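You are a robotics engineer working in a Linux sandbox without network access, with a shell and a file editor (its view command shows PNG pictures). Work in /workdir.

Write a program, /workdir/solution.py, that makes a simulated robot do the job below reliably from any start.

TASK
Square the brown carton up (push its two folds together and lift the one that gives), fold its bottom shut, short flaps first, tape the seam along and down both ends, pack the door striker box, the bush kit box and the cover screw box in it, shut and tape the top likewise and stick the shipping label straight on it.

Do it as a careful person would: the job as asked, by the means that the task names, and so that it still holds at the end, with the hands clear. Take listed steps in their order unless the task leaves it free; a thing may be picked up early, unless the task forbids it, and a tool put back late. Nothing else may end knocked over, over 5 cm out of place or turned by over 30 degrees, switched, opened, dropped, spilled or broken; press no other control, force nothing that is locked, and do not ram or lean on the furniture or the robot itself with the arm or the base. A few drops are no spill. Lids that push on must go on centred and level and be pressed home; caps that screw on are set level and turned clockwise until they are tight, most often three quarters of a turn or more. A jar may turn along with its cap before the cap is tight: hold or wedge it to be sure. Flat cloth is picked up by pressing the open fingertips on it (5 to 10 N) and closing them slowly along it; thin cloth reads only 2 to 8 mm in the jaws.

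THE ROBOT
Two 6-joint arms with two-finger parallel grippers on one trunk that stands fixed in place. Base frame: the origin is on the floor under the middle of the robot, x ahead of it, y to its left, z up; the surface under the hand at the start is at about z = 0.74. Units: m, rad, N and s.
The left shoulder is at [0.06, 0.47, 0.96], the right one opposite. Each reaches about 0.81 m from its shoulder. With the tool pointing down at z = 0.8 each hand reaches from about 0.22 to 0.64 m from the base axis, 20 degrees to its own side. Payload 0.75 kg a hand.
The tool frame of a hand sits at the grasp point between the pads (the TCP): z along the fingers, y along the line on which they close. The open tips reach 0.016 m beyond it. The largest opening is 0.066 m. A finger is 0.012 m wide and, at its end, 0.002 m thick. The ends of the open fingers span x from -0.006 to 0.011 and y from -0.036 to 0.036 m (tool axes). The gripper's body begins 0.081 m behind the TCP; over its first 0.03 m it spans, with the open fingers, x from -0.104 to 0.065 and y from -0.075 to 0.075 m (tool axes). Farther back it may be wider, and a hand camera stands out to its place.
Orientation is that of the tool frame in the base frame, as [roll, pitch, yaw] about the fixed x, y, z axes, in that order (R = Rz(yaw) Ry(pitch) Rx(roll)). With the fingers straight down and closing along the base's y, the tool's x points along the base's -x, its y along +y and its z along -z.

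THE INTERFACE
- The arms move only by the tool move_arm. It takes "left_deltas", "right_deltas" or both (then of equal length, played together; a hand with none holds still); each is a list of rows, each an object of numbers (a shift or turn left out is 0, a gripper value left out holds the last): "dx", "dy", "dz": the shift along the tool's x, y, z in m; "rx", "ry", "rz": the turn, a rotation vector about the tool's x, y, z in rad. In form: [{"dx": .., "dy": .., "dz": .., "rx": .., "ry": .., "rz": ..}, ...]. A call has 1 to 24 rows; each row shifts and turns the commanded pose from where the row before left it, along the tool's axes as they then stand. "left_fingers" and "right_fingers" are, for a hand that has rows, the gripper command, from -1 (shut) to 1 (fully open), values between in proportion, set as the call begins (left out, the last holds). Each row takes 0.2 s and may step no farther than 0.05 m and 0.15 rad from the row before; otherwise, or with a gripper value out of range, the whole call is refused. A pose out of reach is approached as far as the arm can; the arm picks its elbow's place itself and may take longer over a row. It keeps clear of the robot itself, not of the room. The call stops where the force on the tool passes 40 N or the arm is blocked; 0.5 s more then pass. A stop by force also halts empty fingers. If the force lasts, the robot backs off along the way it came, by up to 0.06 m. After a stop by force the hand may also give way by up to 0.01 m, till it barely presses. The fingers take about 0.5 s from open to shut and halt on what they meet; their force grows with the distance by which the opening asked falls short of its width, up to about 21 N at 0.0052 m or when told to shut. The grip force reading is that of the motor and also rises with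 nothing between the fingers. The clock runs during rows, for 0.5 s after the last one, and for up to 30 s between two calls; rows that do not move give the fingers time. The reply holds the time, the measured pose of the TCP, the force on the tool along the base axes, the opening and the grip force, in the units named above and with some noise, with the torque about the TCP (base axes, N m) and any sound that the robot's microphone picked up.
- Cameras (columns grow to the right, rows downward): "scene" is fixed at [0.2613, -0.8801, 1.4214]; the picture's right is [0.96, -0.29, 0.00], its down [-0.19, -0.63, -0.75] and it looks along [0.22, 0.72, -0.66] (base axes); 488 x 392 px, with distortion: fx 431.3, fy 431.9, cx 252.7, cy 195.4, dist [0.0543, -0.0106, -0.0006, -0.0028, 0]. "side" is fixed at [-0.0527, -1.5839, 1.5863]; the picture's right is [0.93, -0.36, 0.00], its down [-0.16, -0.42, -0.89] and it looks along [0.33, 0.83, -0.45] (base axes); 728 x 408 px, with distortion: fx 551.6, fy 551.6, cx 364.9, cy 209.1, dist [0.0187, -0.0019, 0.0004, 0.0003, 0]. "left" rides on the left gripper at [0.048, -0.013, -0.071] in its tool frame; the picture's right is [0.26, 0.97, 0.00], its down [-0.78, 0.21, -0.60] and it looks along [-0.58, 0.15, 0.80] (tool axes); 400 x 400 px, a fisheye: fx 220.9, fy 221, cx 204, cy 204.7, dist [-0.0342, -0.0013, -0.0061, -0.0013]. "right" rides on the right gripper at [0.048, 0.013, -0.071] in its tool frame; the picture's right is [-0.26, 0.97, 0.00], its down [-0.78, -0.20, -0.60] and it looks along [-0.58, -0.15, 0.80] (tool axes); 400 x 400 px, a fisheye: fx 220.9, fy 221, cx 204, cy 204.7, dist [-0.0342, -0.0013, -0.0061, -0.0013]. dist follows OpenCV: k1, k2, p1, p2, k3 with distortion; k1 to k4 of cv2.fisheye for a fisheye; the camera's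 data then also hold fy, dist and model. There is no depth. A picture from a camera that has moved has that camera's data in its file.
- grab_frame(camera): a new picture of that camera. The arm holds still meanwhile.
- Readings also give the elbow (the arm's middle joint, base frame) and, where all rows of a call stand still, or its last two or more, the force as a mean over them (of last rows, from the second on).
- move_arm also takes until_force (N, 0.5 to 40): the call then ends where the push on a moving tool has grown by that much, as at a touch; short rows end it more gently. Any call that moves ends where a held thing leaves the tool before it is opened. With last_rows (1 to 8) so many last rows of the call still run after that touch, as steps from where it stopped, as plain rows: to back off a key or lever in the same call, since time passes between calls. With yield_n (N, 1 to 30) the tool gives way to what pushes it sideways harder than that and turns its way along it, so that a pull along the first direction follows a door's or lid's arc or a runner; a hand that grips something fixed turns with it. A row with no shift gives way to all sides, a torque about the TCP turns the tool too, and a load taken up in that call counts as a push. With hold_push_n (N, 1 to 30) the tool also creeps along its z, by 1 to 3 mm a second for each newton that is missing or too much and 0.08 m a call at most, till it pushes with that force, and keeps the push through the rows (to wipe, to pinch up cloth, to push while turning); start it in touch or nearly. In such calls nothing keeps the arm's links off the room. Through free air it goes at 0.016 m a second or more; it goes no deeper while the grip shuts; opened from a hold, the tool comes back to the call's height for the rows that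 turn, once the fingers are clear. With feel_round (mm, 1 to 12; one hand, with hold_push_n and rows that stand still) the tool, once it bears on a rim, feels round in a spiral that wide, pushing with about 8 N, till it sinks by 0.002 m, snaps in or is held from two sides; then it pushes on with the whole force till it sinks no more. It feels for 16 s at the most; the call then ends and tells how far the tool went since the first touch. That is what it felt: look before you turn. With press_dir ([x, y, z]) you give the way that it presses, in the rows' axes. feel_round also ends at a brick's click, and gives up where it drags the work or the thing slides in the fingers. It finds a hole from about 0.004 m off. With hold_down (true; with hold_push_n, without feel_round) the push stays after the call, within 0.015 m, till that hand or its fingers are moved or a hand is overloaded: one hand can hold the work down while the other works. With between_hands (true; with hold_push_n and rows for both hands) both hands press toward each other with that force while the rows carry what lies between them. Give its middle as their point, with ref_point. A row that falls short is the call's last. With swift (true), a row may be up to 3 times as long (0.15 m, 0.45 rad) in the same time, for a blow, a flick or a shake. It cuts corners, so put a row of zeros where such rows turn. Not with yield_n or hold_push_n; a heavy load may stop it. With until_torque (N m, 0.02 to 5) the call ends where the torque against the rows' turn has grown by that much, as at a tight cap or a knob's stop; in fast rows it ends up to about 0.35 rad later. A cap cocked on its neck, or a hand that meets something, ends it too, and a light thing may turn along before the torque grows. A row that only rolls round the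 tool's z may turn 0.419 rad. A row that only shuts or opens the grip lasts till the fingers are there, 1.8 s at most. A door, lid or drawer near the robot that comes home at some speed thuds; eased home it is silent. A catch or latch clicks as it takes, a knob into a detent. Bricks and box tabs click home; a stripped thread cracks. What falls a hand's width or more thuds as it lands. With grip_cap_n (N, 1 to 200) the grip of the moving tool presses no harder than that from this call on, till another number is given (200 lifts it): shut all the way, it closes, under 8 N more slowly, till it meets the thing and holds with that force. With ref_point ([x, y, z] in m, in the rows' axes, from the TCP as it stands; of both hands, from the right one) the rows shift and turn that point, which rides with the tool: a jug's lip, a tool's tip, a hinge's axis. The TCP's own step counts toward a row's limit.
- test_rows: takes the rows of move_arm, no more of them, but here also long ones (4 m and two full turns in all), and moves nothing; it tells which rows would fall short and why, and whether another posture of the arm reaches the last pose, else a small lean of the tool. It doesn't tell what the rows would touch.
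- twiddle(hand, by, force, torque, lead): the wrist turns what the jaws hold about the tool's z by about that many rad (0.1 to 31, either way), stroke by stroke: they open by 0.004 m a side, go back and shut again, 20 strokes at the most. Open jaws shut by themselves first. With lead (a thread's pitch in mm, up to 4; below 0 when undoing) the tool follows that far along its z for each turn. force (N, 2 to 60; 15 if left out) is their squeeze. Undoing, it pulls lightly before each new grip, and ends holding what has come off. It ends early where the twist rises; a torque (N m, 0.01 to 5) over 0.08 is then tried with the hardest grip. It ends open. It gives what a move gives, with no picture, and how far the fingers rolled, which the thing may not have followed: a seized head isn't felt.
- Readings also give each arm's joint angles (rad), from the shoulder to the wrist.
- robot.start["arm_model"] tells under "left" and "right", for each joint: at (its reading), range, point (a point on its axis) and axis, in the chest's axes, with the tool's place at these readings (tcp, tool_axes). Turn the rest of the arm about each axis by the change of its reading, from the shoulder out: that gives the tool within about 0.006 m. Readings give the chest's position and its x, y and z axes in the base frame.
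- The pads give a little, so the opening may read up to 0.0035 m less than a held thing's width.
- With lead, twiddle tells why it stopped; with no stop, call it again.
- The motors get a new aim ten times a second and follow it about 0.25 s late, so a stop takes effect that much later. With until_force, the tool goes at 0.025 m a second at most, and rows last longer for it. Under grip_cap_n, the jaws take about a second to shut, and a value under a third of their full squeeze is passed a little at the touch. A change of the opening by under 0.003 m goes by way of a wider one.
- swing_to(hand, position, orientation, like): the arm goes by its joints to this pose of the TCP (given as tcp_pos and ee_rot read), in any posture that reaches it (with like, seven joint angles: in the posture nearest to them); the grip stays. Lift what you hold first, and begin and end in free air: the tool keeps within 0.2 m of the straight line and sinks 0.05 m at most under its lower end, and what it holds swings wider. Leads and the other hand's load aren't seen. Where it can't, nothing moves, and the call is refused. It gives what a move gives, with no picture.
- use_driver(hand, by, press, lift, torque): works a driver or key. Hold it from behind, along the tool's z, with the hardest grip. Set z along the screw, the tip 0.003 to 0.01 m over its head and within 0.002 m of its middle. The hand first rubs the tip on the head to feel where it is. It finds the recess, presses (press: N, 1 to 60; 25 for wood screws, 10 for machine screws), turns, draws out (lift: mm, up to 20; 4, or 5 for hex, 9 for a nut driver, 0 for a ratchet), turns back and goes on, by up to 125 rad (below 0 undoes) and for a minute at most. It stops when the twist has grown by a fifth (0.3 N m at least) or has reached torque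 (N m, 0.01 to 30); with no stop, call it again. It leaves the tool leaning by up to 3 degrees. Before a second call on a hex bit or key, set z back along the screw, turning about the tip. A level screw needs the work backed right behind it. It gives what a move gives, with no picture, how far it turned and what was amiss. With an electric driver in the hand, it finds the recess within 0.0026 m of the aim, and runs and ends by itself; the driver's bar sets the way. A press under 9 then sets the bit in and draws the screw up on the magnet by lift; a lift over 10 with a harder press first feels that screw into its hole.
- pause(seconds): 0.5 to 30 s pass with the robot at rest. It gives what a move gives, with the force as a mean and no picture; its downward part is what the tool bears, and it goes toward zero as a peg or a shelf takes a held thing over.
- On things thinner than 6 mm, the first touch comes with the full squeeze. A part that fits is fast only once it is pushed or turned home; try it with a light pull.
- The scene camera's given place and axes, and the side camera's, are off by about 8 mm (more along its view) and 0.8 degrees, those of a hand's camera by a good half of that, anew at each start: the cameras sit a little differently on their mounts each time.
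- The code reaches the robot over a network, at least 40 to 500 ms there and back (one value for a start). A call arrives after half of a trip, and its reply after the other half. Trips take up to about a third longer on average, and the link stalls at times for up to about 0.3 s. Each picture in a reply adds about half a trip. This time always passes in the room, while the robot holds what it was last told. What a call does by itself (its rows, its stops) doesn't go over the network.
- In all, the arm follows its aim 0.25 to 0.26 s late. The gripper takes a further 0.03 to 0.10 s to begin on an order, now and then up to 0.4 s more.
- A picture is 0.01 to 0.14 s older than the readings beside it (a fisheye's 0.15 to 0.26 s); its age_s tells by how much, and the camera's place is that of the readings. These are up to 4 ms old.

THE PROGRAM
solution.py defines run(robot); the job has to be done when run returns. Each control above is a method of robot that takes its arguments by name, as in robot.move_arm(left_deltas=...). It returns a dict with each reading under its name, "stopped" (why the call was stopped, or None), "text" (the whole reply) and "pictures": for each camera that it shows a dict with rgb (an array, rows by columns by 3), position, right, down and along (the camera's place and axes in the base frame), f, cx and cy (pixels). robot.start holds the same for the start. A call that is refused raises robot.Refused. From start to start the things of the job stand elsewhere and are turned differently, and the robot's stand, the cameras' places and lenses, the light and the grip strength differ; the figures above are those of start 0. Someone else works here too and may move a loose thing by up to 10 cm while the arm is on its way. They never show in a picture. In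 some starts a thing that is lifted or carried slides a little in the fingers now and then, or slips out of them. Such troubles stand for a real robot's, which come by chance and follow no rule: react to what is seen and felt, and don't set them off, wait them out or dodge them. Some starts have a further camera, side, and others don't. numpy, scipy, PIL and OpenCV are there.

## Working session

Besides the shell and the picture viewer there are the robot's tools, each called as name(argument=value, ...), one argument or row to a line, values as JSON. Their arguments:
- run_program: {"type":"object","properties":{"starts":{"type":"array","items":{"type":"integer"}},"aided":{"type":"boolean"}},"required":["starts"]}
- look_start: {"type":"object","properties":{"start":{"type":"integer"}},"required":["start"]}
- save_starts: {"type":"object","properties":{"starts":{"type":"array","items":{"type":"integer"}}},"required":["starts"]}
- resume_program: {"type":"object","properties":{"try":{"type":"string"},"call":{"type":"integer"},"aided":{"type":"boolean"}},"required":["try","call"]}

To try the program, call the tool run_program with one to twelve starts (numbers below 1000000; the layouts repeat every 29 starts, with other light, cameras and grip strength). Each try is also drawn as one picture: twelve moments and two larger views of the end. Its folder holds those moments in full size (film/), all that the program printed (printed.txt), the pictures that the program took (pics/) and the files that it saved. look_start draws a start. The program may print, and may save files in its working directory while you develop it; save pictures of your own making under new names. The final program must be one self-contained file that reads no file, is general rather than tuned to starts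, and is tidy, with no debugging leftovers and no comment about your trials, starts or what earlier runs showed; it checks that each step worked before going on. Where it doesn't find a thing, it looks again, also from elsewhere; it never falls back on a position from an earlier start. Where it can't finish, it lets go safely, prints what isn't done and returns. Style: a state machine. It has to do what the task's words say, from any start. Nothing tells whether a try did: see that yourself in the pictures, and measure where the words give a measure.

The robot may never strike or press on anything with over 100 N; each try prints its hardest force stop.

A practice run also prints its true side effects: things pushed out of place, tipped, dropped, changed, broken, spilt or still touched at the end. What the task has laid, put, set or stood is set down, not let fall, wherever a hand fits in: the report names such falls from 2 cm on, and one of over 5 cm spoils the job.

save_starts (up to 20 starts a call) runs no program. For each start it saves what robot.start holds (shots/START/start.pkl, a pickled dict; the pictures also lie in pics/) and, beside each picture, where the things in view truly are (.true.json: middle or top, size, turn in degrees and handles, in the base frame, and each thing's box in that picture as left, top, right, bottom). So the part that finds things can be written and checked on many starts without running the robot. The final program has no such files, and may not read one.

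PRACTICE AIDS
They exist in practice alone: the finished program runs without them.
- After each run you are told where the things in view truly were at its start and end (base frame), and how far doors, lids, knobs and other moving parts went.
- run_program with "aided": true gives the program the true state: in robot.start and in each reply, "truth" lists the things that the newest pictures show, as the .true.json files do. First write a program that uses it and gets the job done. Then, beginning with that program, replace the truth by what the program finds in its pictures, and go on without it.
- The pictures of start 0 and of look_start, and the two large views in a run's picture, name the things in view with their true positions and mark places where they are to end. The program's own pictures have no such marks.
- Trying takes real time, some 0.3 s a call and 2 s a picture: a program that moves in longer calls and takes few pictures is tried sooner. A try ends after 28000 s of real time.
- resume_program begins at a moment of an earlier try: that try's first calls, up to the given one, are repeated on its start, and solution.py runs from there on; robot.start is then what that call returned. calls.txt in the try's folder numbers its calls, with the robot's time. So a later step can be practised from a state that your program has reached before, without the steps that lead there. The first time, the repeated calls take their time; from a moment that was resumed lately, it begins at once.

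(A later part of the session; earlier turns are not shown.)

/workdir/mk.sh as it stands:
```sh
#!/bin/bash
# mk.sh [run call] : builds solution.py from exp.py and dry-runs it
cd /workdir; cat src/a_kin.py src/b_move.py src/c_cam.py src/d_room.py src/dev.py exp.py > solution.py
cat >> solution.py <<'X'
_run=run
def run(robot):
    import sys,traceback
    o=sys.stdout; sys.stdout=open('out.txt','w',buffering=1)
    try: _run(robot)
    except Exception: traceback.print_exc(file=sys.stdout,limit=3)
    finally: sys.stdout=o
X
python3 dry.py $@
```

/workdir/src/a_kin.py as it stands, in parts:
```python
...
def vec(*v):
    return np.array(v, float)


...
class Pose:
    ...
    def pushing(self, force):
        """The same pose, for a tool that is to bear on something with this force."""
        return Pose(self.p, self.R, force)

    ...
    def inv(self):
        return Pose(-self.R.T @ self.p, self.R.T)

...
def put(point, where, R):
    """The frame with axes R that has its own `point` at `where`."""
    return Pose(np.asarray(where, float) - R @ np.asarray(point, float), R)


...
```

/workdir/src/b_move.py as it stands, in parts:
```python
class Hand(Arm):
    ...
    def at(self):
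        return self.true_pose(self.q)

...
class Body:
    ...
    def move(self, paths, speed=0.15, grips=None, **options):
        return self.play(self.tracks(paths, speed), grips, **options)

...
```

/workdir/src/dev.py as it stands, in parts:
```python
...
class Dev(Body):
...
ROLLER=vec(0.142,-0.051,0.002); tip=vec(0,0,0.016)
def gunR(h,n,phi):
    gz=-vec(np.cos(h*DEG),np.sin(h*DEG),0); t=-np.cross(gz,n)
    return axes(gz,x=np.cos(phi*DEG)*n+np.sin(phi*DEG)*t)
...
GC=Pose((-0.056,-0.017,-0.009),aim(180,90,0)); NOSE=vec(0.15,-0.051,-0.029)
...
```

View /workdir/v/m.png

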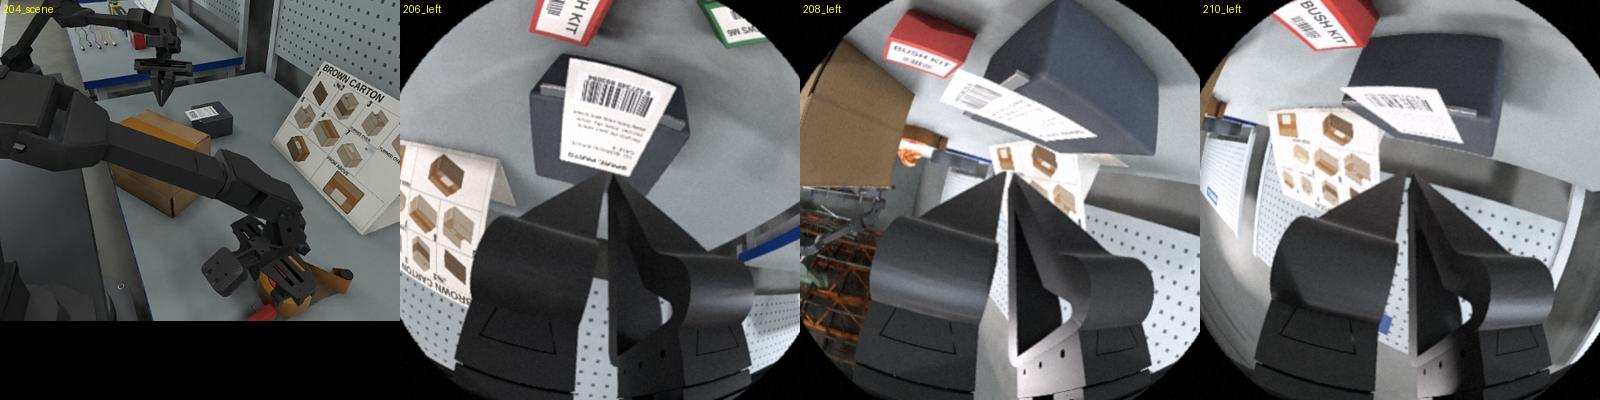

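```bash
cd /workdir; cp exp.py exp_putback.py; cat > exp.py <<'X'
def run(robot):
    b=Dev(robot,13); L,R=b.left,b.right
    T=b.mem['T']; H=GC-X*0.0035
    def P(y,z,psi,f=(0,0,0)): return (T@put(ROLLER,(-0.002,y,z),gunR(0,-Z,psi))@H).pushing(T.R@vec(*f))
    def rep(a): print('     ',a,(T.inv((R.at@H.inv)(ROLLER))*1e3).round(1))
    b.verbose=False
    for y,z,psi,f in ((0.124,-0.055,-38,5),(0.124,-0.065,-38,5),(0.124,-0.075,-38,5),(0.126,-0.085,-38,5),(0.13,-0.095,-38,5),(0.15,-0.095,-38,0),(0.17,-0.095,-38,0),(0.19,-0.095,-38,0),(0.21,-0.095,-38,0),(0.23,-0.095,-38,0),(0.25,-0.095,-38,0),(0.28,-0.095,-38,0)):
        b.move({R:P(y,z,psi,(0,-f,0))},0.05); rep((y,z,psi,f))
        if 'snap' in b.reply['text']: break
X
./mk.sh 062_start13 142 | tail -1
```

```text
DRY OK
```

```bash
cd /workdir; ls; wc -l src/*.py; cat exp.py; cat mk.sh out.sh last.sh
```

```text
cal.pkl
dry.py
exp.py
exp_far.py
exp_putback.py
exp_stroke.py
exp_stroke2.py
exp_tape.py
last.sh
mk.sh
out.sh
pics
resume.pkl
runs
shots
solution.py
src
start0
truth.pkl
v
  228 src/a_kin.py
  135 src/b_move.py
   34 src/base0.py
   49 src/bot0.py
   61 src/c_cam.py
   35 src/cam0.py
   12 src/crop.py
   44 src/d_room.py
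   94 src/dev.py
   32 src/fitcal.py
   52 src/kin.py
   44 src/lab.py
   87 src/lib0.py
   15 src/mont.py
   24 src/plotlay.py
   63 src/pnp.py
 1009 total
def run(robot):
    b=Dev(robot,13); L,R=b.left,b.right
    T=b.mem['T']; H=GC-X*0.0035
    def P(y,z,psi,f=(0,0,0)): return (T@put(ROLLER,(-0.002,y,z),gunR(0,-Z,psi))@H).pushing(T.R@vec(*f))
    def rep(a): print('     ',a,(T.inv((R.at@H.inv)(ROLLER))*1e3).round(1))
    b.verbose=False
    for y,z,psi,f in ((0.124,-0.055,-38,5),(0.124,-0.065,-38,5),(0.124,-0.075,-38,5),(0.126,-0.085,-38,5),(0.13,-0.095,-38,5),(0.15,-0.095,-38,0),(0.17,-0.095,-38,0),(0.19,-0.095,-38,0),(0.21,-0.095,-38,0),(0.23,-0.095,-38,0),(0.25,-0.095,-38,0),(0.28,-0.095,-38,0)):
        b.move({R:P(y,z,psi,(0,-f,0))},0.05); rep((y,z,psi,f))
        if 'snap' in b.reply['text']: break
#!/bin/bash
# mk.sh [run call] : builds solution.py from exp.py and dry-runs it
cd /workdir; cat src/a_kin.py src/b_move.py src/c_cam.py src/d_room.py src/dev.py exp.py > solution.py
cat >> solution.py <<'X'
_run=run
def run(robot):
    import sys,traceback
    o=sys.stdout; sys.stdout=open('out.txt','w',buffering=1)
    try: _run(robot)
    except Exception: traceback.print_exc(file=sys.stdout,limit=3)
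    finally: sys.stdout=o
X
python3 dry.py $@
#!/bin/bash
d=$(ls -dt /workdir/runs/*/|head -1); echo $d; cut -c1-${1:-200} $d/out.txt
#!/bin/bash
# usage: last.sh COLS WIDTH [pattern]  -> montage of the last run's pictures
rm -f /workdir/v/m.png; d=$(ls -dt /workdir/runs/*/ | head -1); echo $d; cd $d/pics; python3 /workdir/src/mont.py $1 $2 $(ls *.png | grep -v '^000' | grep -E "${3:-.}")
```

```bash
cd /workdir; cat src/a_kin.py src/b_move.py
```

```text
import cv2
import numpy as np
from scipy.optimize import least_squares
from scipy.spatial.transform import Rotation

LEFT, RIGHT = HANDS = ('left', 'right')
X, Y, Z = np.eye(3)
DEG = np.pi / 180
BENCH = 0.74


class Trouble(Exception):
    """A step did not come out as it has to."""


# ---------------------------------------------------------------- geometry

def vec(*v):
    return np.array(v, float)


def norm(v):
    return float(np.linalg.norm(v))


def unit(v):
    return np.asarray(v, float) / norm(v)


def wrap(a, period=2 * np.pi):
    return (a + period / 2) % period - period / 2


def rot(v):
    return Rotation.from_rotvec(v).as_matrix()


def rotvec(R):
    return Rotation.from_matrix(R).as_rotvec()


def rx(a):
    c, s = np.cos(a), np.sin(a)
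    return np.array([[1, 0, 0], [0, c, -s], [0, s, c]])


def ry(a):
    c, s = np.cos(a), np.sin(a)
    return np.array([[c, 0, s], [0, 1, 0], [-s, 0, c]])


def rz(a):
    c, s = np.cos(a), np.sin(a)
    return np.array([[c, -s, 0], [s, c, 0], [0, 0, 1]])


def axes(z, x=None, y=None):
    """The rotation with this z whose x (or y) is nearest to the one given."""
    z = unit(z)
    y = unit(np.cross(z, x if y is None else np.cross(y, z)))
    return np.stack([np.cross(y, z), y, z], 1)


def aim(heading, dip, roll=0):
    """Tool axes from degrees; at roll 0 the jaws close level and the hand camera is underneath."""
    return rz(heading * DEG) @ ry((90 + dip) * DEG) @ rz(roll * DEG)


class Pose:
    """A frame. `a @ b` chains two of them, `a(points)` maps points out of it."""

    def __init__(self, p=(0, 0, 0), R=None, push=(0, 0, 0)):
        self.p = np.array(p, float)
        self.R = np.eye(3) if R is None else R
        self.push = np.array(push, float)

    def pushing(self, force):
        """The same pose, for a tool that is to bear on something with this force."""
        return Pose(self.p, self.R, force)

    def __matmul__(self, other):
        return Pose(self.p + self.R @ other.p, self.R @ other.R)

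    def __call__(self, *points):
        return np.asarray(points[0] if len(points) == 1 else points, float) @ self.R.T + self.p

    def __add__(self, shift):
        return Pose(self.p + shift, self.R, self.push)

    def __sub__(self, shift):
        return self + -shift

    @property
    def inv(self):
        return Pose(-self.R.T @ self.p, self.R.T)

    @property
    def yaw(self):
        return float(np.arctan2(self.R[1, 0], self.R[0, 0]))

    def toward(self, other, share):
        turn = rotvec(self.R.T @ other.R)
        return Pose(self.p + (other.p - self.p) * share, self.R @ rot(turn * share),
                    self.push + (other.push - self.push) * share)

    def apart(self, other):
        return norm(self.p - other.p), norm(rotvec(self.R.T @ other.R))


def put(point, where, R):
    """The frame with axes R that has its own `point` at `where`."""
    return Pose(np.asarray(where, float) - R @ np.asarray(point, float), R)


def on_bench(x, y, yaw):
    return Pose((x, y, BENCH), rz(yaw))


# ---------------------------------------------------------------- arms

UPPER_ARM, ELBOW_SET, FOREARM, HAND = 0.30585, 0.19596, 0.3, 0.1998
JOINT_MIN = vec(-3.0, -1.77, 0.42, -3.0, -1.78, -3.0)
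JOINT_MAX = vec(3.0, 1.17, 3.05, 3.0, 2.15, 3.0)
GIVE = vec(10, 2.4, 2.4, 9, 8, 9) * 1e-3            # rad that a joint yields per N m
STICTION = vec(3.7, 11, 7.5, 3, 2, 4.5) * 1e-3      # rad that a moving joint trails by
LENS = {LEFT: Pose((0.048, -0.0128, -0.0705), rot([-0.5438, -0.4187, 1.2638])),
        RIGHT: Pose((0.048, 0.0128, -0.0705), rot([-0.4482, -0.5825, 1.7582]))}


class Arm:
    """Kinematics of one arm. `errors` holds 6 joint zeros, the shift (3) and lean (2) of its
    foot and the shift (3) and lean (2) of its camera; with them, poses are true ones."""

    def __init__(self, side):
        self.side = side
        self.sign = 1.0 if side == RIGHT else -1.0
        self.shoulder = vec(0.06, -0.47 * self.sign, 0.96)
        self.stride = np.full(6, 0.3)
        self.set_errors(np.zeros(16))

    def set_errors(self, e):
        self.errors = e.copy()
        self.zeros = e[:6].copy()
        self.foot = put(self.shoulder, self.shoulder + e[6:9], rx(e[9]) @ ry(e[10]))
        self.lens = Pose(LENS[self.side].p + e[11:14], rx(e[14]) @ ry(e[15]) @ LENS[self.side].R)

    def chain(self, q):
        """Elbow, wrist, the six joint axes and the tool, as the motors reckon them."""
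        base = rz(self.sign * q[0])
        elbow = self.shoulder + base @ ry(q[1] + ELBOW_SET)[:, 2] * UPPER_ARM
        fore = base @ ry(q[1] + q[2]) @ rz(self.sign * q[3])
        wrist = elbow + fore[:, 2] * FOREARM
        R = fore @ ry(q[4]) @ rz(self.sign * q[5])
        s = self.sign
        joints = np.array([s * Z, base[:, 1], base[:, 1], s * fore[:, 2], fore[:, 1], s * R[:, 2]])
        return elbow, wrist, joints, Pose(wrist + R[:, 2] * HAND, R)

    def read_pose(self, q):
        return self.chain(q)[3]

    def true_pose(self, q):
        return self.foot @ self.read_pose(q + self.zeros)

    def jacobian(self, q, point=(0, 0, 0)):
        elbow, wrist, joints, tool = self.chain(q)
        pivots = np.array([self.shoulder, self.shoulder, elbow, wrist, wrist, wrist])
        return np.vstack([np.cross(joints, tool(point) - pivots).T, joints.T])

    def postures(self, pose):
        """Both wrist postures for a pose as the motors reckon it."""
        d = pose.p - pose.R[:, 2] * HAND - self.shoulder
        c = (d @ d - UPPER_ARM ** 2 - FOREARM ** 2) / (2 * UPPER_ARM * FOREARM)
        if abs(c) > 1:
            return []
        bend, heading = np.arccos(c), np.arctan2(d[1], d[0])
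        lean = np.arctan2(np.hypot(d[0], d[1]), d[2]) - np.arctan2(FOREARM * np.sin(bend), UPPER_ARM + FOREARM * c)
        M, s = (rz(heading) @ ry(lean + bend)).T @ pose.R, self.sign
        return [vec(s * heading, lean - ELBOW_SET, bend + ELBOW_SET, s * np.arctan2(k * M[1, 2], k * M[0, 2]),
                    k * np.arccos(np.clip(M[2, 2], -1, 1)), s * np.arctan2(k * M[2, 1], -k * M[2, 0]))
                for k in (1, -1)]

    def solutions(self, pose):
        """Joint readings that give a true pose, clear of the joints' ends and of full stretch."""
        found = [q - self.zeros for q in self.postures(self.foot.inv @ pose)]
        return [q for q in found if (q > JOINT_MIN).all() and (q < JOINT_MAX).all()]

    def solve(self, pose, near=vec(0, 0, 1.5, 0, 1.5, 0)):
        return min(self.solutions(pose), key=lambda q: np.abs(q - near).sum(), default=None)

    def follow(self, pose, last, point):
        """The joints one step on from `last`. Where they cannot give the whole pose, the tool's `point`
        keeps its place and the tool leans."""
        q = self.solve(pose, last)
        if q is not None and (np.abs(q - last) < self.stride).all():
            return q

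        def miss(q):
            at = self.true_pose(q)
            return np.r_[(at(point) - pose(point)) * 100, rotvec(at.R.T @ pose.R), (q - last) * 0.1]

        last = np.clip(last, JOINT_MIN + 1e-6, JOINT_MAX - 1e-6)
        bounds = np.maximum(JOINT_MIN, last - self.stride), np.minimum(JOINT_MAX, last + self.stride)
        fit = least_squares(miss, last, bounds=bounds, max_nfev=30)
        return fit.x if norm(fit.fun[:3]) < 0.2 and norm(fit.fun[3:6]) < 0.3 else None

    def entry(self, poses, near=vec(0, 0, 1.5, 0, 1.5, 0), point=vec(0, 0, 0.016)):
        """The posture for the first pose from which the others are best followed, and its cost."""
        best = None, np.inf
        for first in self.solutions(poses[0]):
            q, cost = first, 0.1 * np.abs(first - near).sum()
            for a, b in zip(poses, poses[1:]):
                far, turn = a.apart(b)
                count = int(max(far / 0.03, turn / 0.14)) + 1
                for k in range(count):
                    pose = a.toward(b, (k + 1) / count)
                    last, q = q, None if q is None else self.follow(pose, q, point)
                    if q is not None:
                        cost += 0.2 * np.abs(q - last).sum() + 30 * self.true_pose(q).apart(pose)[1]
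            if q is not None and cost < best[1]:
                best = first, cost
        return best

    def sag(self, q, load):
        """How far the joints yield to the arm's weight and to a load (kg, its middle in tool axes)."""
        torque = -9.8 * (0.9 * self.jacobian(q, (0, 0, -0.11))[2] + load[0] * self.jacobian(q, load[1])[2])
        forearm = 1.33 * np.sin(q[1] + q[2])
        return GIVE * (torque + vec(0, forearm + 3.97 * np.sin(q[1] + ELBOW_SET), forearm, 0, 0, 0))


class Hand(Arm):
    """An arm in use: what it reads, where it is meant to be and what it was last told."""

    def __init__(self, side, reply):
        super().__init__(side)
        self.load = (0.0, np.zeros(3))
        self.bears_at = vec(0, 0, 0.016)
        self.trim = np.zeros(6)
        self.trail = np.zeros(6)
        self.push = np.zeros(3)
        self.read(reply)
        self.goal, self.told = self.q.copy(), self.reading

    def read(self, reply):
        s = self.side
        self.reading = Pose(reply[s + '_tcp_pos'], Rotation.from_euler('xyz', reply[s + '_ee_rot']).as_matrix())
        q = np.delete(np.array(reply[s + '_joint angles'], float), 2)
        J = self.jacobian(q)[:3]
        self.q = q + J.T @ np.linalg.solve(J @ J.T + 0.01 * np.eye(3), self.reading.p - self.read_pose(q).p)
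        self.gap = reply[s + '_finger_gap']
        self.force = np.array(reply[s + '_contact_force'], float)

    @property
    def at(self):
        return self.true_pose(self.q)

    @property
    def aim(self):
        return self.true_pose(self.goal).pushing(self.push)

    def command(self, q, push=np.zeros(3)):
        """The pose to ask for so that the joints, moving on from their last goal, come to rest at q."""
        self.trail = np.clip(self.trail + (q - self.goal) / 0.002, -1, 1)
        self.goal, self.push = q, push
        bearing = GIVE * (push @ self.jacobian(q, self.bears_at)[:3])
        return self.read_pose(q - self.sag(q, self.load) + bearing + STICTION * self.trail + self.trim)


class Body:
    """Moves the two hands along paths of true poses."""

    def __init__(self, robot):
        self.robot = robot
        self.reply = robot.start
        self.hands = {side: Hand(side, robot.start) for side in HANDS}
        self.left, self.right = self.hands[LEFT], self.hands[RIGHT]

    def take(self, reply, moved):
        self.reply = reply
        for hand in self.hands.values():
            hand.read(reply)
        if reply['stopped']:
            for hand in moved:
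                hand.goal, hand.trim, hand.trail = hand.q.copy(), np.zeros(6), np.zeros(6)
                hand.told = hand.command(hand.goal)

    def play(self, tracks, grips=None, **options):
        """Runs joint tracks ({hand: [(q, push), ...]}, of one length); False if the robot stopped on the way."""
        poses = {hand: [hand.told] + [hand.command(*step) for step in track] for hand, track in tracks.items()}
        rows = {hand: [] for hand in tracks}
        for i in range(1, len(next(iter(poses.values())))):
            parts = max(int(max(d / 0.049, a / 0.148)) + 1 for d, a in (p[i - 1].apart(p[i]) for p in poses.values()))
            for hand, p in poses.items():
                for k in range(parts):
                    step = p[i - 1].toward(p[i], k / parts).inv @ p[i - 1].toward(p[i], (k + 1) / parts)
                    values = map(float, [*step.p, *rotvec(step.R)])
                    rows[hand].append(dict(zip(('dx', 'dy', 'dz', 'rx', 'ry', 'rz'), values)))
        for hand, gap in (grips or {}).items():
            options[hand.side + '_fingers'] = float(np.clip(gap / 0.033 - 1, -1, 1))
        for hand, p in poses.items():
            hand.told = p[-1]
        for i in range(0, len(next(iter(rows.values()))), 24):
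            deltas = {hand.side + '_deltas': r[i:i + 24] for hand, r in rows.items()}
            self.take(self.robot.move_arm(**deltas, **options), tracks)
            if self.reply['stopped']:
                return False
        return True

    def tracks(self, paths, speed):
        """Joint tracks that follow straight lines through the given poses."""
        paths = {hand: [hand.aim] + (p if isinstance(p, list) else [p]) for hand, p in paths.items()}
        tracks = {hand: [(hand.goal, hand.push)] for hand in paths}
        for i in range(1, len(next(iter(paths.values())))):
            spans = [p[i - 1].apart(p[i]) for p in paths.values()]
            count = max(int(max(d / (0.2 * speed), a / min(0.14, 1.6 * speed)) - 1e-6) + 1 for d, a in spans)
            for hand, p in paths.items():
                for k in range(count):
                    pose = p[i - 1].toward(p[i], (k + 1) / count)
                    q = hand.follow(pose, tracks[hand][-1][0], hand.bears_at)
                    if q is None:
                        raise Trouble(f'the {hand.side} hand cannot follow its path at {pose.p.round(3)}')
                    tracks[hand].append((q, pose.push))
        return {hand: track[1:] for hand, track in tracks.items()}

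    def move(self, paths, speed=0.15, grips=None, **options):
        return self.play(self.tracks(paths, speed), grips, **options)

    def grip(self, grips, rows=1, **options):
        return self.play({hand: [(hand.goal, hand.push)] * rows for hand in grips}, grips, **options)

    def turn_joints(self, goals, grips=None):
        """Goes by the joints, in free air."""
        count = 1
        for hand, q in goals.items():
            hand.trim = np.zeros(6)
            poses = [hand.read_pose(hand.goal + (q - hand.goal) * s) for s in np.linspace(0, 1, 9)]
            need = max(max(d / 0.045, a / 0.14) for d, a in (a.apart(b) for a, b in zip(poses, poses[1:])))
            count = max(count, int(8 * need) + 1, int(np.abs(q - hand.goal).max() / 0.2) + 1)
        shares = np.arange(1, count + 1) / count
        return self.play({hand: [(hand.goal + (q - hand.goal) * s,) for s in shares] for hand, q in goals.items()}, grips)

    def swing(self, hand, q):
        hand.trim = np.zeros(6)
        before = hand.goal, hand.trail
        pose = hand.command(q)
        try:
            reply = self.robot.swing_to(hand=hand.side, position=pose.p.tolist(), like=np.insert(q, 2, 0).tolist(),
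                                        orientation=Rotation.from_matrix(pose.R).as_euler('xyz').tolist())
        except self.robot.Refused as refusal:
            hand.goal, hand.trail = before
            raise Trouble(str(refusal))
        hand.told = pose
        self.take(reply, [hand])

    def settle(self, *hands):
        """Takes out what is left of the servo error of hands that touch nothing."""
        for _ in range(2):
            off = [hand for hand in hands if hand.at.apart(hand.aim)[0] > 0.0015]
            if not off:
                break
            for hand in off:
                hand.trim += np.clip(hand.goal - hand.q, -0.02, 0.02)
            self.play({hand: [(hand.goal, hand.push)] for hand in off})
```

```bash
cd /workdir; cat src/c_cam.py src/d_room.py src/dev.py
```

```text
# ---------------------------------------------------------------- cameras

class View:
    """A picture, with its lens and the place it was taken from."""

    def __init__(self, picture, hand=None):
        self.rgb = np.ascontiguousarray(picture['rgb'])
        self.f = vec(picture['f'], picture.get('fy', picture['f']))
        self.c = vec(picture['cx'], picture['cy'])
        self.k = np.array(picture.get('dist', np.zeros(5)), float)
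        self.fisheye = picture.get('model') == 'fisheye'
        self.hand, self.q, self.gap = hand, hand and hand.q.copy(), hand and hand.gap
        self.pose = Pose(picture['position'], axes(picture['along'], x=picture['right']))
        self.place()

    def place(self):
        if self.hand:
            self.pose = self.hand.true_pose(self.q) @ self.hand.lens

    def stretch(self, angle):
        t, k = np.minimum(angle, 1.35) ** 2, self.k
        return 1 + t * (k[0] + t * (k[1] + t * (k[2] + t * k[3])))

    def distort(self, xy):
        k, x, y = self.k, xy[..., 0], xy[..., 1]
        r = np.minimum(x * x + y * y, 2)
        g = 1 + r * (k[0] + r * (k[1] + r * k[4]))
        return np.stack([x * g + 2 * k[2] * x * y + k[3] * (r + 2 * x * x),
                         y * g + k[2] * (r + 2 * y * y) + 2 * k[3] * x * y], -1)

    def project(self, points):
        p = self.pose.inv(points)
        if self.fisheye:
            r = np.hypot(p[..., 0], p[..., 1]) + 1e-12
            angle = np.arctan2(r, p[..., 2])
            return p[..., :2] * (angle * self.stretch(angle) / r)[..., None] * self.f + self.c
        return self.distort(p[..., :2] / np.maximum(p[..., 2:], 1e-3)) * self.f + self.c

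    def rays(self, pixels):
        seen = (np.asarray(pixels, float) - self.c) / self.f
        if self.fisheye:
            angle = r = np.linalg.norm(seen, axis=-1, keepdims=True) + 1e-12
            for _ in range(10):
                angle = r / self.stretch(angle)
            d = np.concatenate([seen * np.sin(angle) / r, np.cos(angle)], -1)
        else:
            xy = seen
            for _ in range(6):
                xy = xy + seen - self.distort(xy)
            d = np.concatenate([xy, np.ones_like(xy[..., :1])], -1)
        return d / np.linalg.norm(d, axis=-1, keepdims=True) @ self.pose.R.T

    def on_level(self, pixels, z):
        d = self.rays(pixels)
        return self.pose.p + d * (z - self.pose.p[2]) / d[..., 2:]

    def sample(self, image, points):
        uv = self.project(points).astype(np.float32)
        return cv2.remap(image, uv[..., 0], uv[..., 1], cv2.INTER_LINEAR)


# ---------------------------------------------------------------- keeping clear

PALM = np.array([(-0.002, y, -0.084, 0.022) for y in (-0.056, -0.028, 0, 0.028, 0.056)] + [
    (-0.013, 0, -0.113, 0.03), (-0.095, 0, -0.114, 0.032), (0.05, 0, -0.079, 0.024), (0, 0, -0.15, 0.036)])
FINGER = np.array([(0.0025, 0.002, 0.008, 0.008), (0.003, 0.008, -0.015, 0.014), (0.003, 0.016, -0.045, 0.024)])


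def balls(frame, shape):
    """A shape, given as rows of (x, y, z, radius), moved into a frame."""
    return np.c_[frame(shape[:, :3]), shape[:, 3]]


def rod(a, b, radius, count):
    return np.c_[np.linspace(a, b, count), np.full(count, radius)]


def arm_shape(arm, q, gap=0.066, held=np.zeros((0, 4))):
    elbow, wrist, _, tool = arm.chain(q + arm.zeros)
    finger = FINGER + (0, gap / 2, 0, 0)
    hand = balls(tool, np.vstack([finger, finger * (1, -1, 1, 1), PALM, held]))
    return balls(arm.foot, np.vstack([hand, rod(wrist, elbow, 0.042, 8), rod(elbow, arm.shoulder, 0.05, 7)]))


def between(a, b):
    """The clear distance between two shapes."""
    return float((np.linalg.norm(a[:, None, :3] - b[:, :3], axis=2) - a[:, None, 3] - b[:, 3]).min())


class Block:
    """An upright box: its frame lies in the middle of its underside."""

    def __init__(self, frame, size):
        self.frame, self.half = frame, np.array(size) / 2
        self.inward = (frame + Z * self.half[2]).inv

    def distance(self, shape):
        out = np.abs(self.inward(shape[:, :3])) - self.half
        return float((np.linalg.norm(np.maximum(out, 0), axis=1) + np.minimum(out.max(1), 0) - shape[:, 3]).min())


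FURNITURE = [Block(Pose((0.62, 0, 0)), (0.78, 3, BENCH)), Block(Pose((-0.02, 0, 0)), (0.44, 1.24, 0.835)),
             Block(Pose((-0.22, 0, 0)), (0.1, 0.5, 2)), Block(Pose((1.1, 0, 0)), (0.24, 3, 2))]

import pickle, time
np.set_printoptions(linewidth=200, suppress=True)
def tr(r,tag=''):
    T=r.get('truth') or []; o=[]
    for t in sorted(T,key=lambda t:t['name']):
        n=t['name']
        if 'now' in t:
            if abs(t['now'])>=1 and n[-9:] not in('back wall',): o.append(''.join(w[0] for w in n.split()[2:])+'=%g'%t['now'])
        elif n in('brown carton','red tape gun'): o.append(f"{n.split()[-1]} {t['centre']} y{t['yaw']:g} t{t['tilt']}")
        elif 'tape' in n: o.append(str(t))
    print('   T',tag,' '.join(o))
class Dev(Body):
    verbose=True
    def __init__(s,robot,start=None):
        super().__init__(robot); s.log=[]; s.t=time.time()
        if start is not None:
            cal=pickle.load(open('/workdir/cal.pkl','rb'))
            for h in HANDS: s.hands[h].set_errors(cal[start,h])
        s.mem={}; s.dry=type(robot).__name__=='Dry'
        if s.dry and robot.dry:
            for h in HANDS: s.hands[h].__dict__.update(robot.dry[h])
            s.mem=robot.dry['mem']
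        elif robot.start['t']>0:
            import glob,os
            key=s.key(robot.start)
            got=pickle.load(open('/workdir/resume.pkl','rb'))
            for h in HANDS:
                s.hands[h].__dict__.update(got[h])
                if norm(s.hands[h].reading.p-robot.start[h+'_tcp_pos'])>0.006: raise Trouble('STATE MISMATCH')
                s.hands[h].read(robot.start)
            s.mem=got['mem']
    def key(s,r): return np.r_[r['t']*0.01,r['left_tcp_pos'],r['right_tcp_pos']]
    def keep(s):
        with open('states.pkl','ab') as f: pickle.dump((s.key(s.reply),dict({h:dict(s.hands[h].__dict__) for h in HANDS},mem=s.mem)),f)
    def take(s,reply,moved):
        aims={h:h.aim for h in moved}
        if s.dry:
            for h in moved: h.q=h.goal.copy(); print(h.side[0],h.aim.p.round(3),h.q.round(2))
            return
        super().take(reply,moved); s.keep()
        extra=[l for l in reply['text'].split('\n') if not l.startswith(('t:','left_','right_','chest','right joints','left joints','stops so far'))]
        if s.verbose or extra:
            for h in moved:
                print(h.side[0],reply['t'],'r%.0f'%(time.time()-s.t),aims[h].p.round(3),'e',((h.at.p-aims[h].p)*1e3).round(0),(rotvec(h.at.R@aims[h].R.T)/DEG).round(0),'F',h.force.round(0),'g%.1f'%(h.gap*1e3),extra or '')
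    def to(s,hand,pose,near=None):
        q=hand.solve(pose) if near is None else hand.solve(pose,near)
        if q is None: raise Trouble(f'no ik {hand.side} {pose.p}')
        s.swing(hand,q)
    def pic(s,*cams):
        if s.dry: return s.reply
        for c in cams:
            r=s.robot.grab_frame(camera=c); s.log.append(dict(kind='pic',cam=c,pic=r['pictures'][c],truth=r.get('truth'),q={k:h.q for k,h in s.hands.items()},errors={k:h.errors for k,h in s.hands.items()},gap={k:h.gap for k,h in s.hands.items()}))
        tr(r,'pic'); pickle.dump(s.log,open('log.pkl','wb')); return r

import sys as _sys, types as _types
_m=_types.ModuleType('devpose'); _m.Pose=Pose; Pose.__module__='devpose'; _sys.modules['devpose']=_m
ROLLER=vec(0.142,-0.051,0.002); tip=vec(0,0,0.016)
def gunR(h,n,phi):
    gz=-vec(np.cos(h*DEG),np.sin(h*DEG),0); t=-np.cross(gz,n)
    return axes(gz,x=np.cos(phi*DEG)*n+np.sin(phi*DEG)*t)
def eye(hand,frm,at,up=Z):
    """tool pose whose camera at frm sees `at` in its free direction, upright"""
    Rc=axes(vec(-0.22,-0.06*hand.sign,0.97),x=X); Rw=axes(np.subtract(at,frm),x=up)
    return put(hand.lens.p,frm,Rw@Rc.T)
def flap(out,hinge,a,r,off=0.002):
    a=a*DEG; return hinge+r*(Z*np.cos(a)-out*np.sin(a))+off*(out*np.cos(a)+Z*np.sin(a))
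G=0.066
def cart(b,default,top=0.9185):
    t={t['name']:t for t in b.reply.get('truth') or []}
    if b.dry or 'brown carton inside' not in t: return Pose((*default,top))
    i=t['brown carton inside']; p=i.get('centre') or i.get('top')
    print('   cart',p,t['brown carton']['yaw'])
    return Pose((p[0],p[1],top),rz(wrap((t['brown carton']['yaw']+90)*DEG,np.pi)))
GH=Pose((-0.052,-0.017,-0.005),aim(0,56,0))
def eyeq(hand,frm,at):
    d=unit(np.subtract(at,frm)); best=[]
    for k in range(12):
        up=rot(d*k*np.pi/6)@axes(d,x=-Z-0.01*X)[:,0]
        for q in hand.solutions(eye(hand,frm,at,up)): best.append((np.abs(q-hand.goal).sum()*0.3+min(k,12-k),tuple(q)))
    if not best: raise Trouble('no eye')
    return np.array(min(best)[1])
GC=Pose((-0.056,-0.017,-0.009),aim(180,90,0)); NOSE=vec(0.15,-0.051,-0.029)
HUB=vec(0.031,0.008,0)
HULL=np.array([(-0.03,0.03,-0.029),(0.05,0.03,-0.029),(0.15,-0.05,-0.029)]+[HUB+(0.053*np.cos(a),0.053*np.sin(a),-0.024) for a in np.arange(0,3.2,0.1)])
def tipped(x,y,yaw,a):
    R=rz(yaw*DEG)@ry(a*DEG/4)@rx(-a*DEG); p=put(HUB,(x,y,0),R)
    return p+Z*(BENCH-p(HULL)[:,2].min())
HUB=vec(0.036,0.009,0); GC=Pose((-0.054,-0.018,-0.009),aim(180,90,0)); ROLLER=vec(0.141,-0.051,0.001)
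def tipped(lying,a):
    R=lying.R@ry(a*DEG/4)@rx(-a*DEG)
    rim=HUB+vec(0,0,-0.024)+0.053*unit(vec(np.sin(a*DEG/4),np.sin(a*DEG)+1e-6,0))
    p=put(rim,lying(rim),R)
    return p+Z*(BENCH-p(np.array([rim,(-0.04,0.022,-0.029),(0.05,0.04,-0.029),(0.15,-0.05,-0.029)]))[:,2].min())
```

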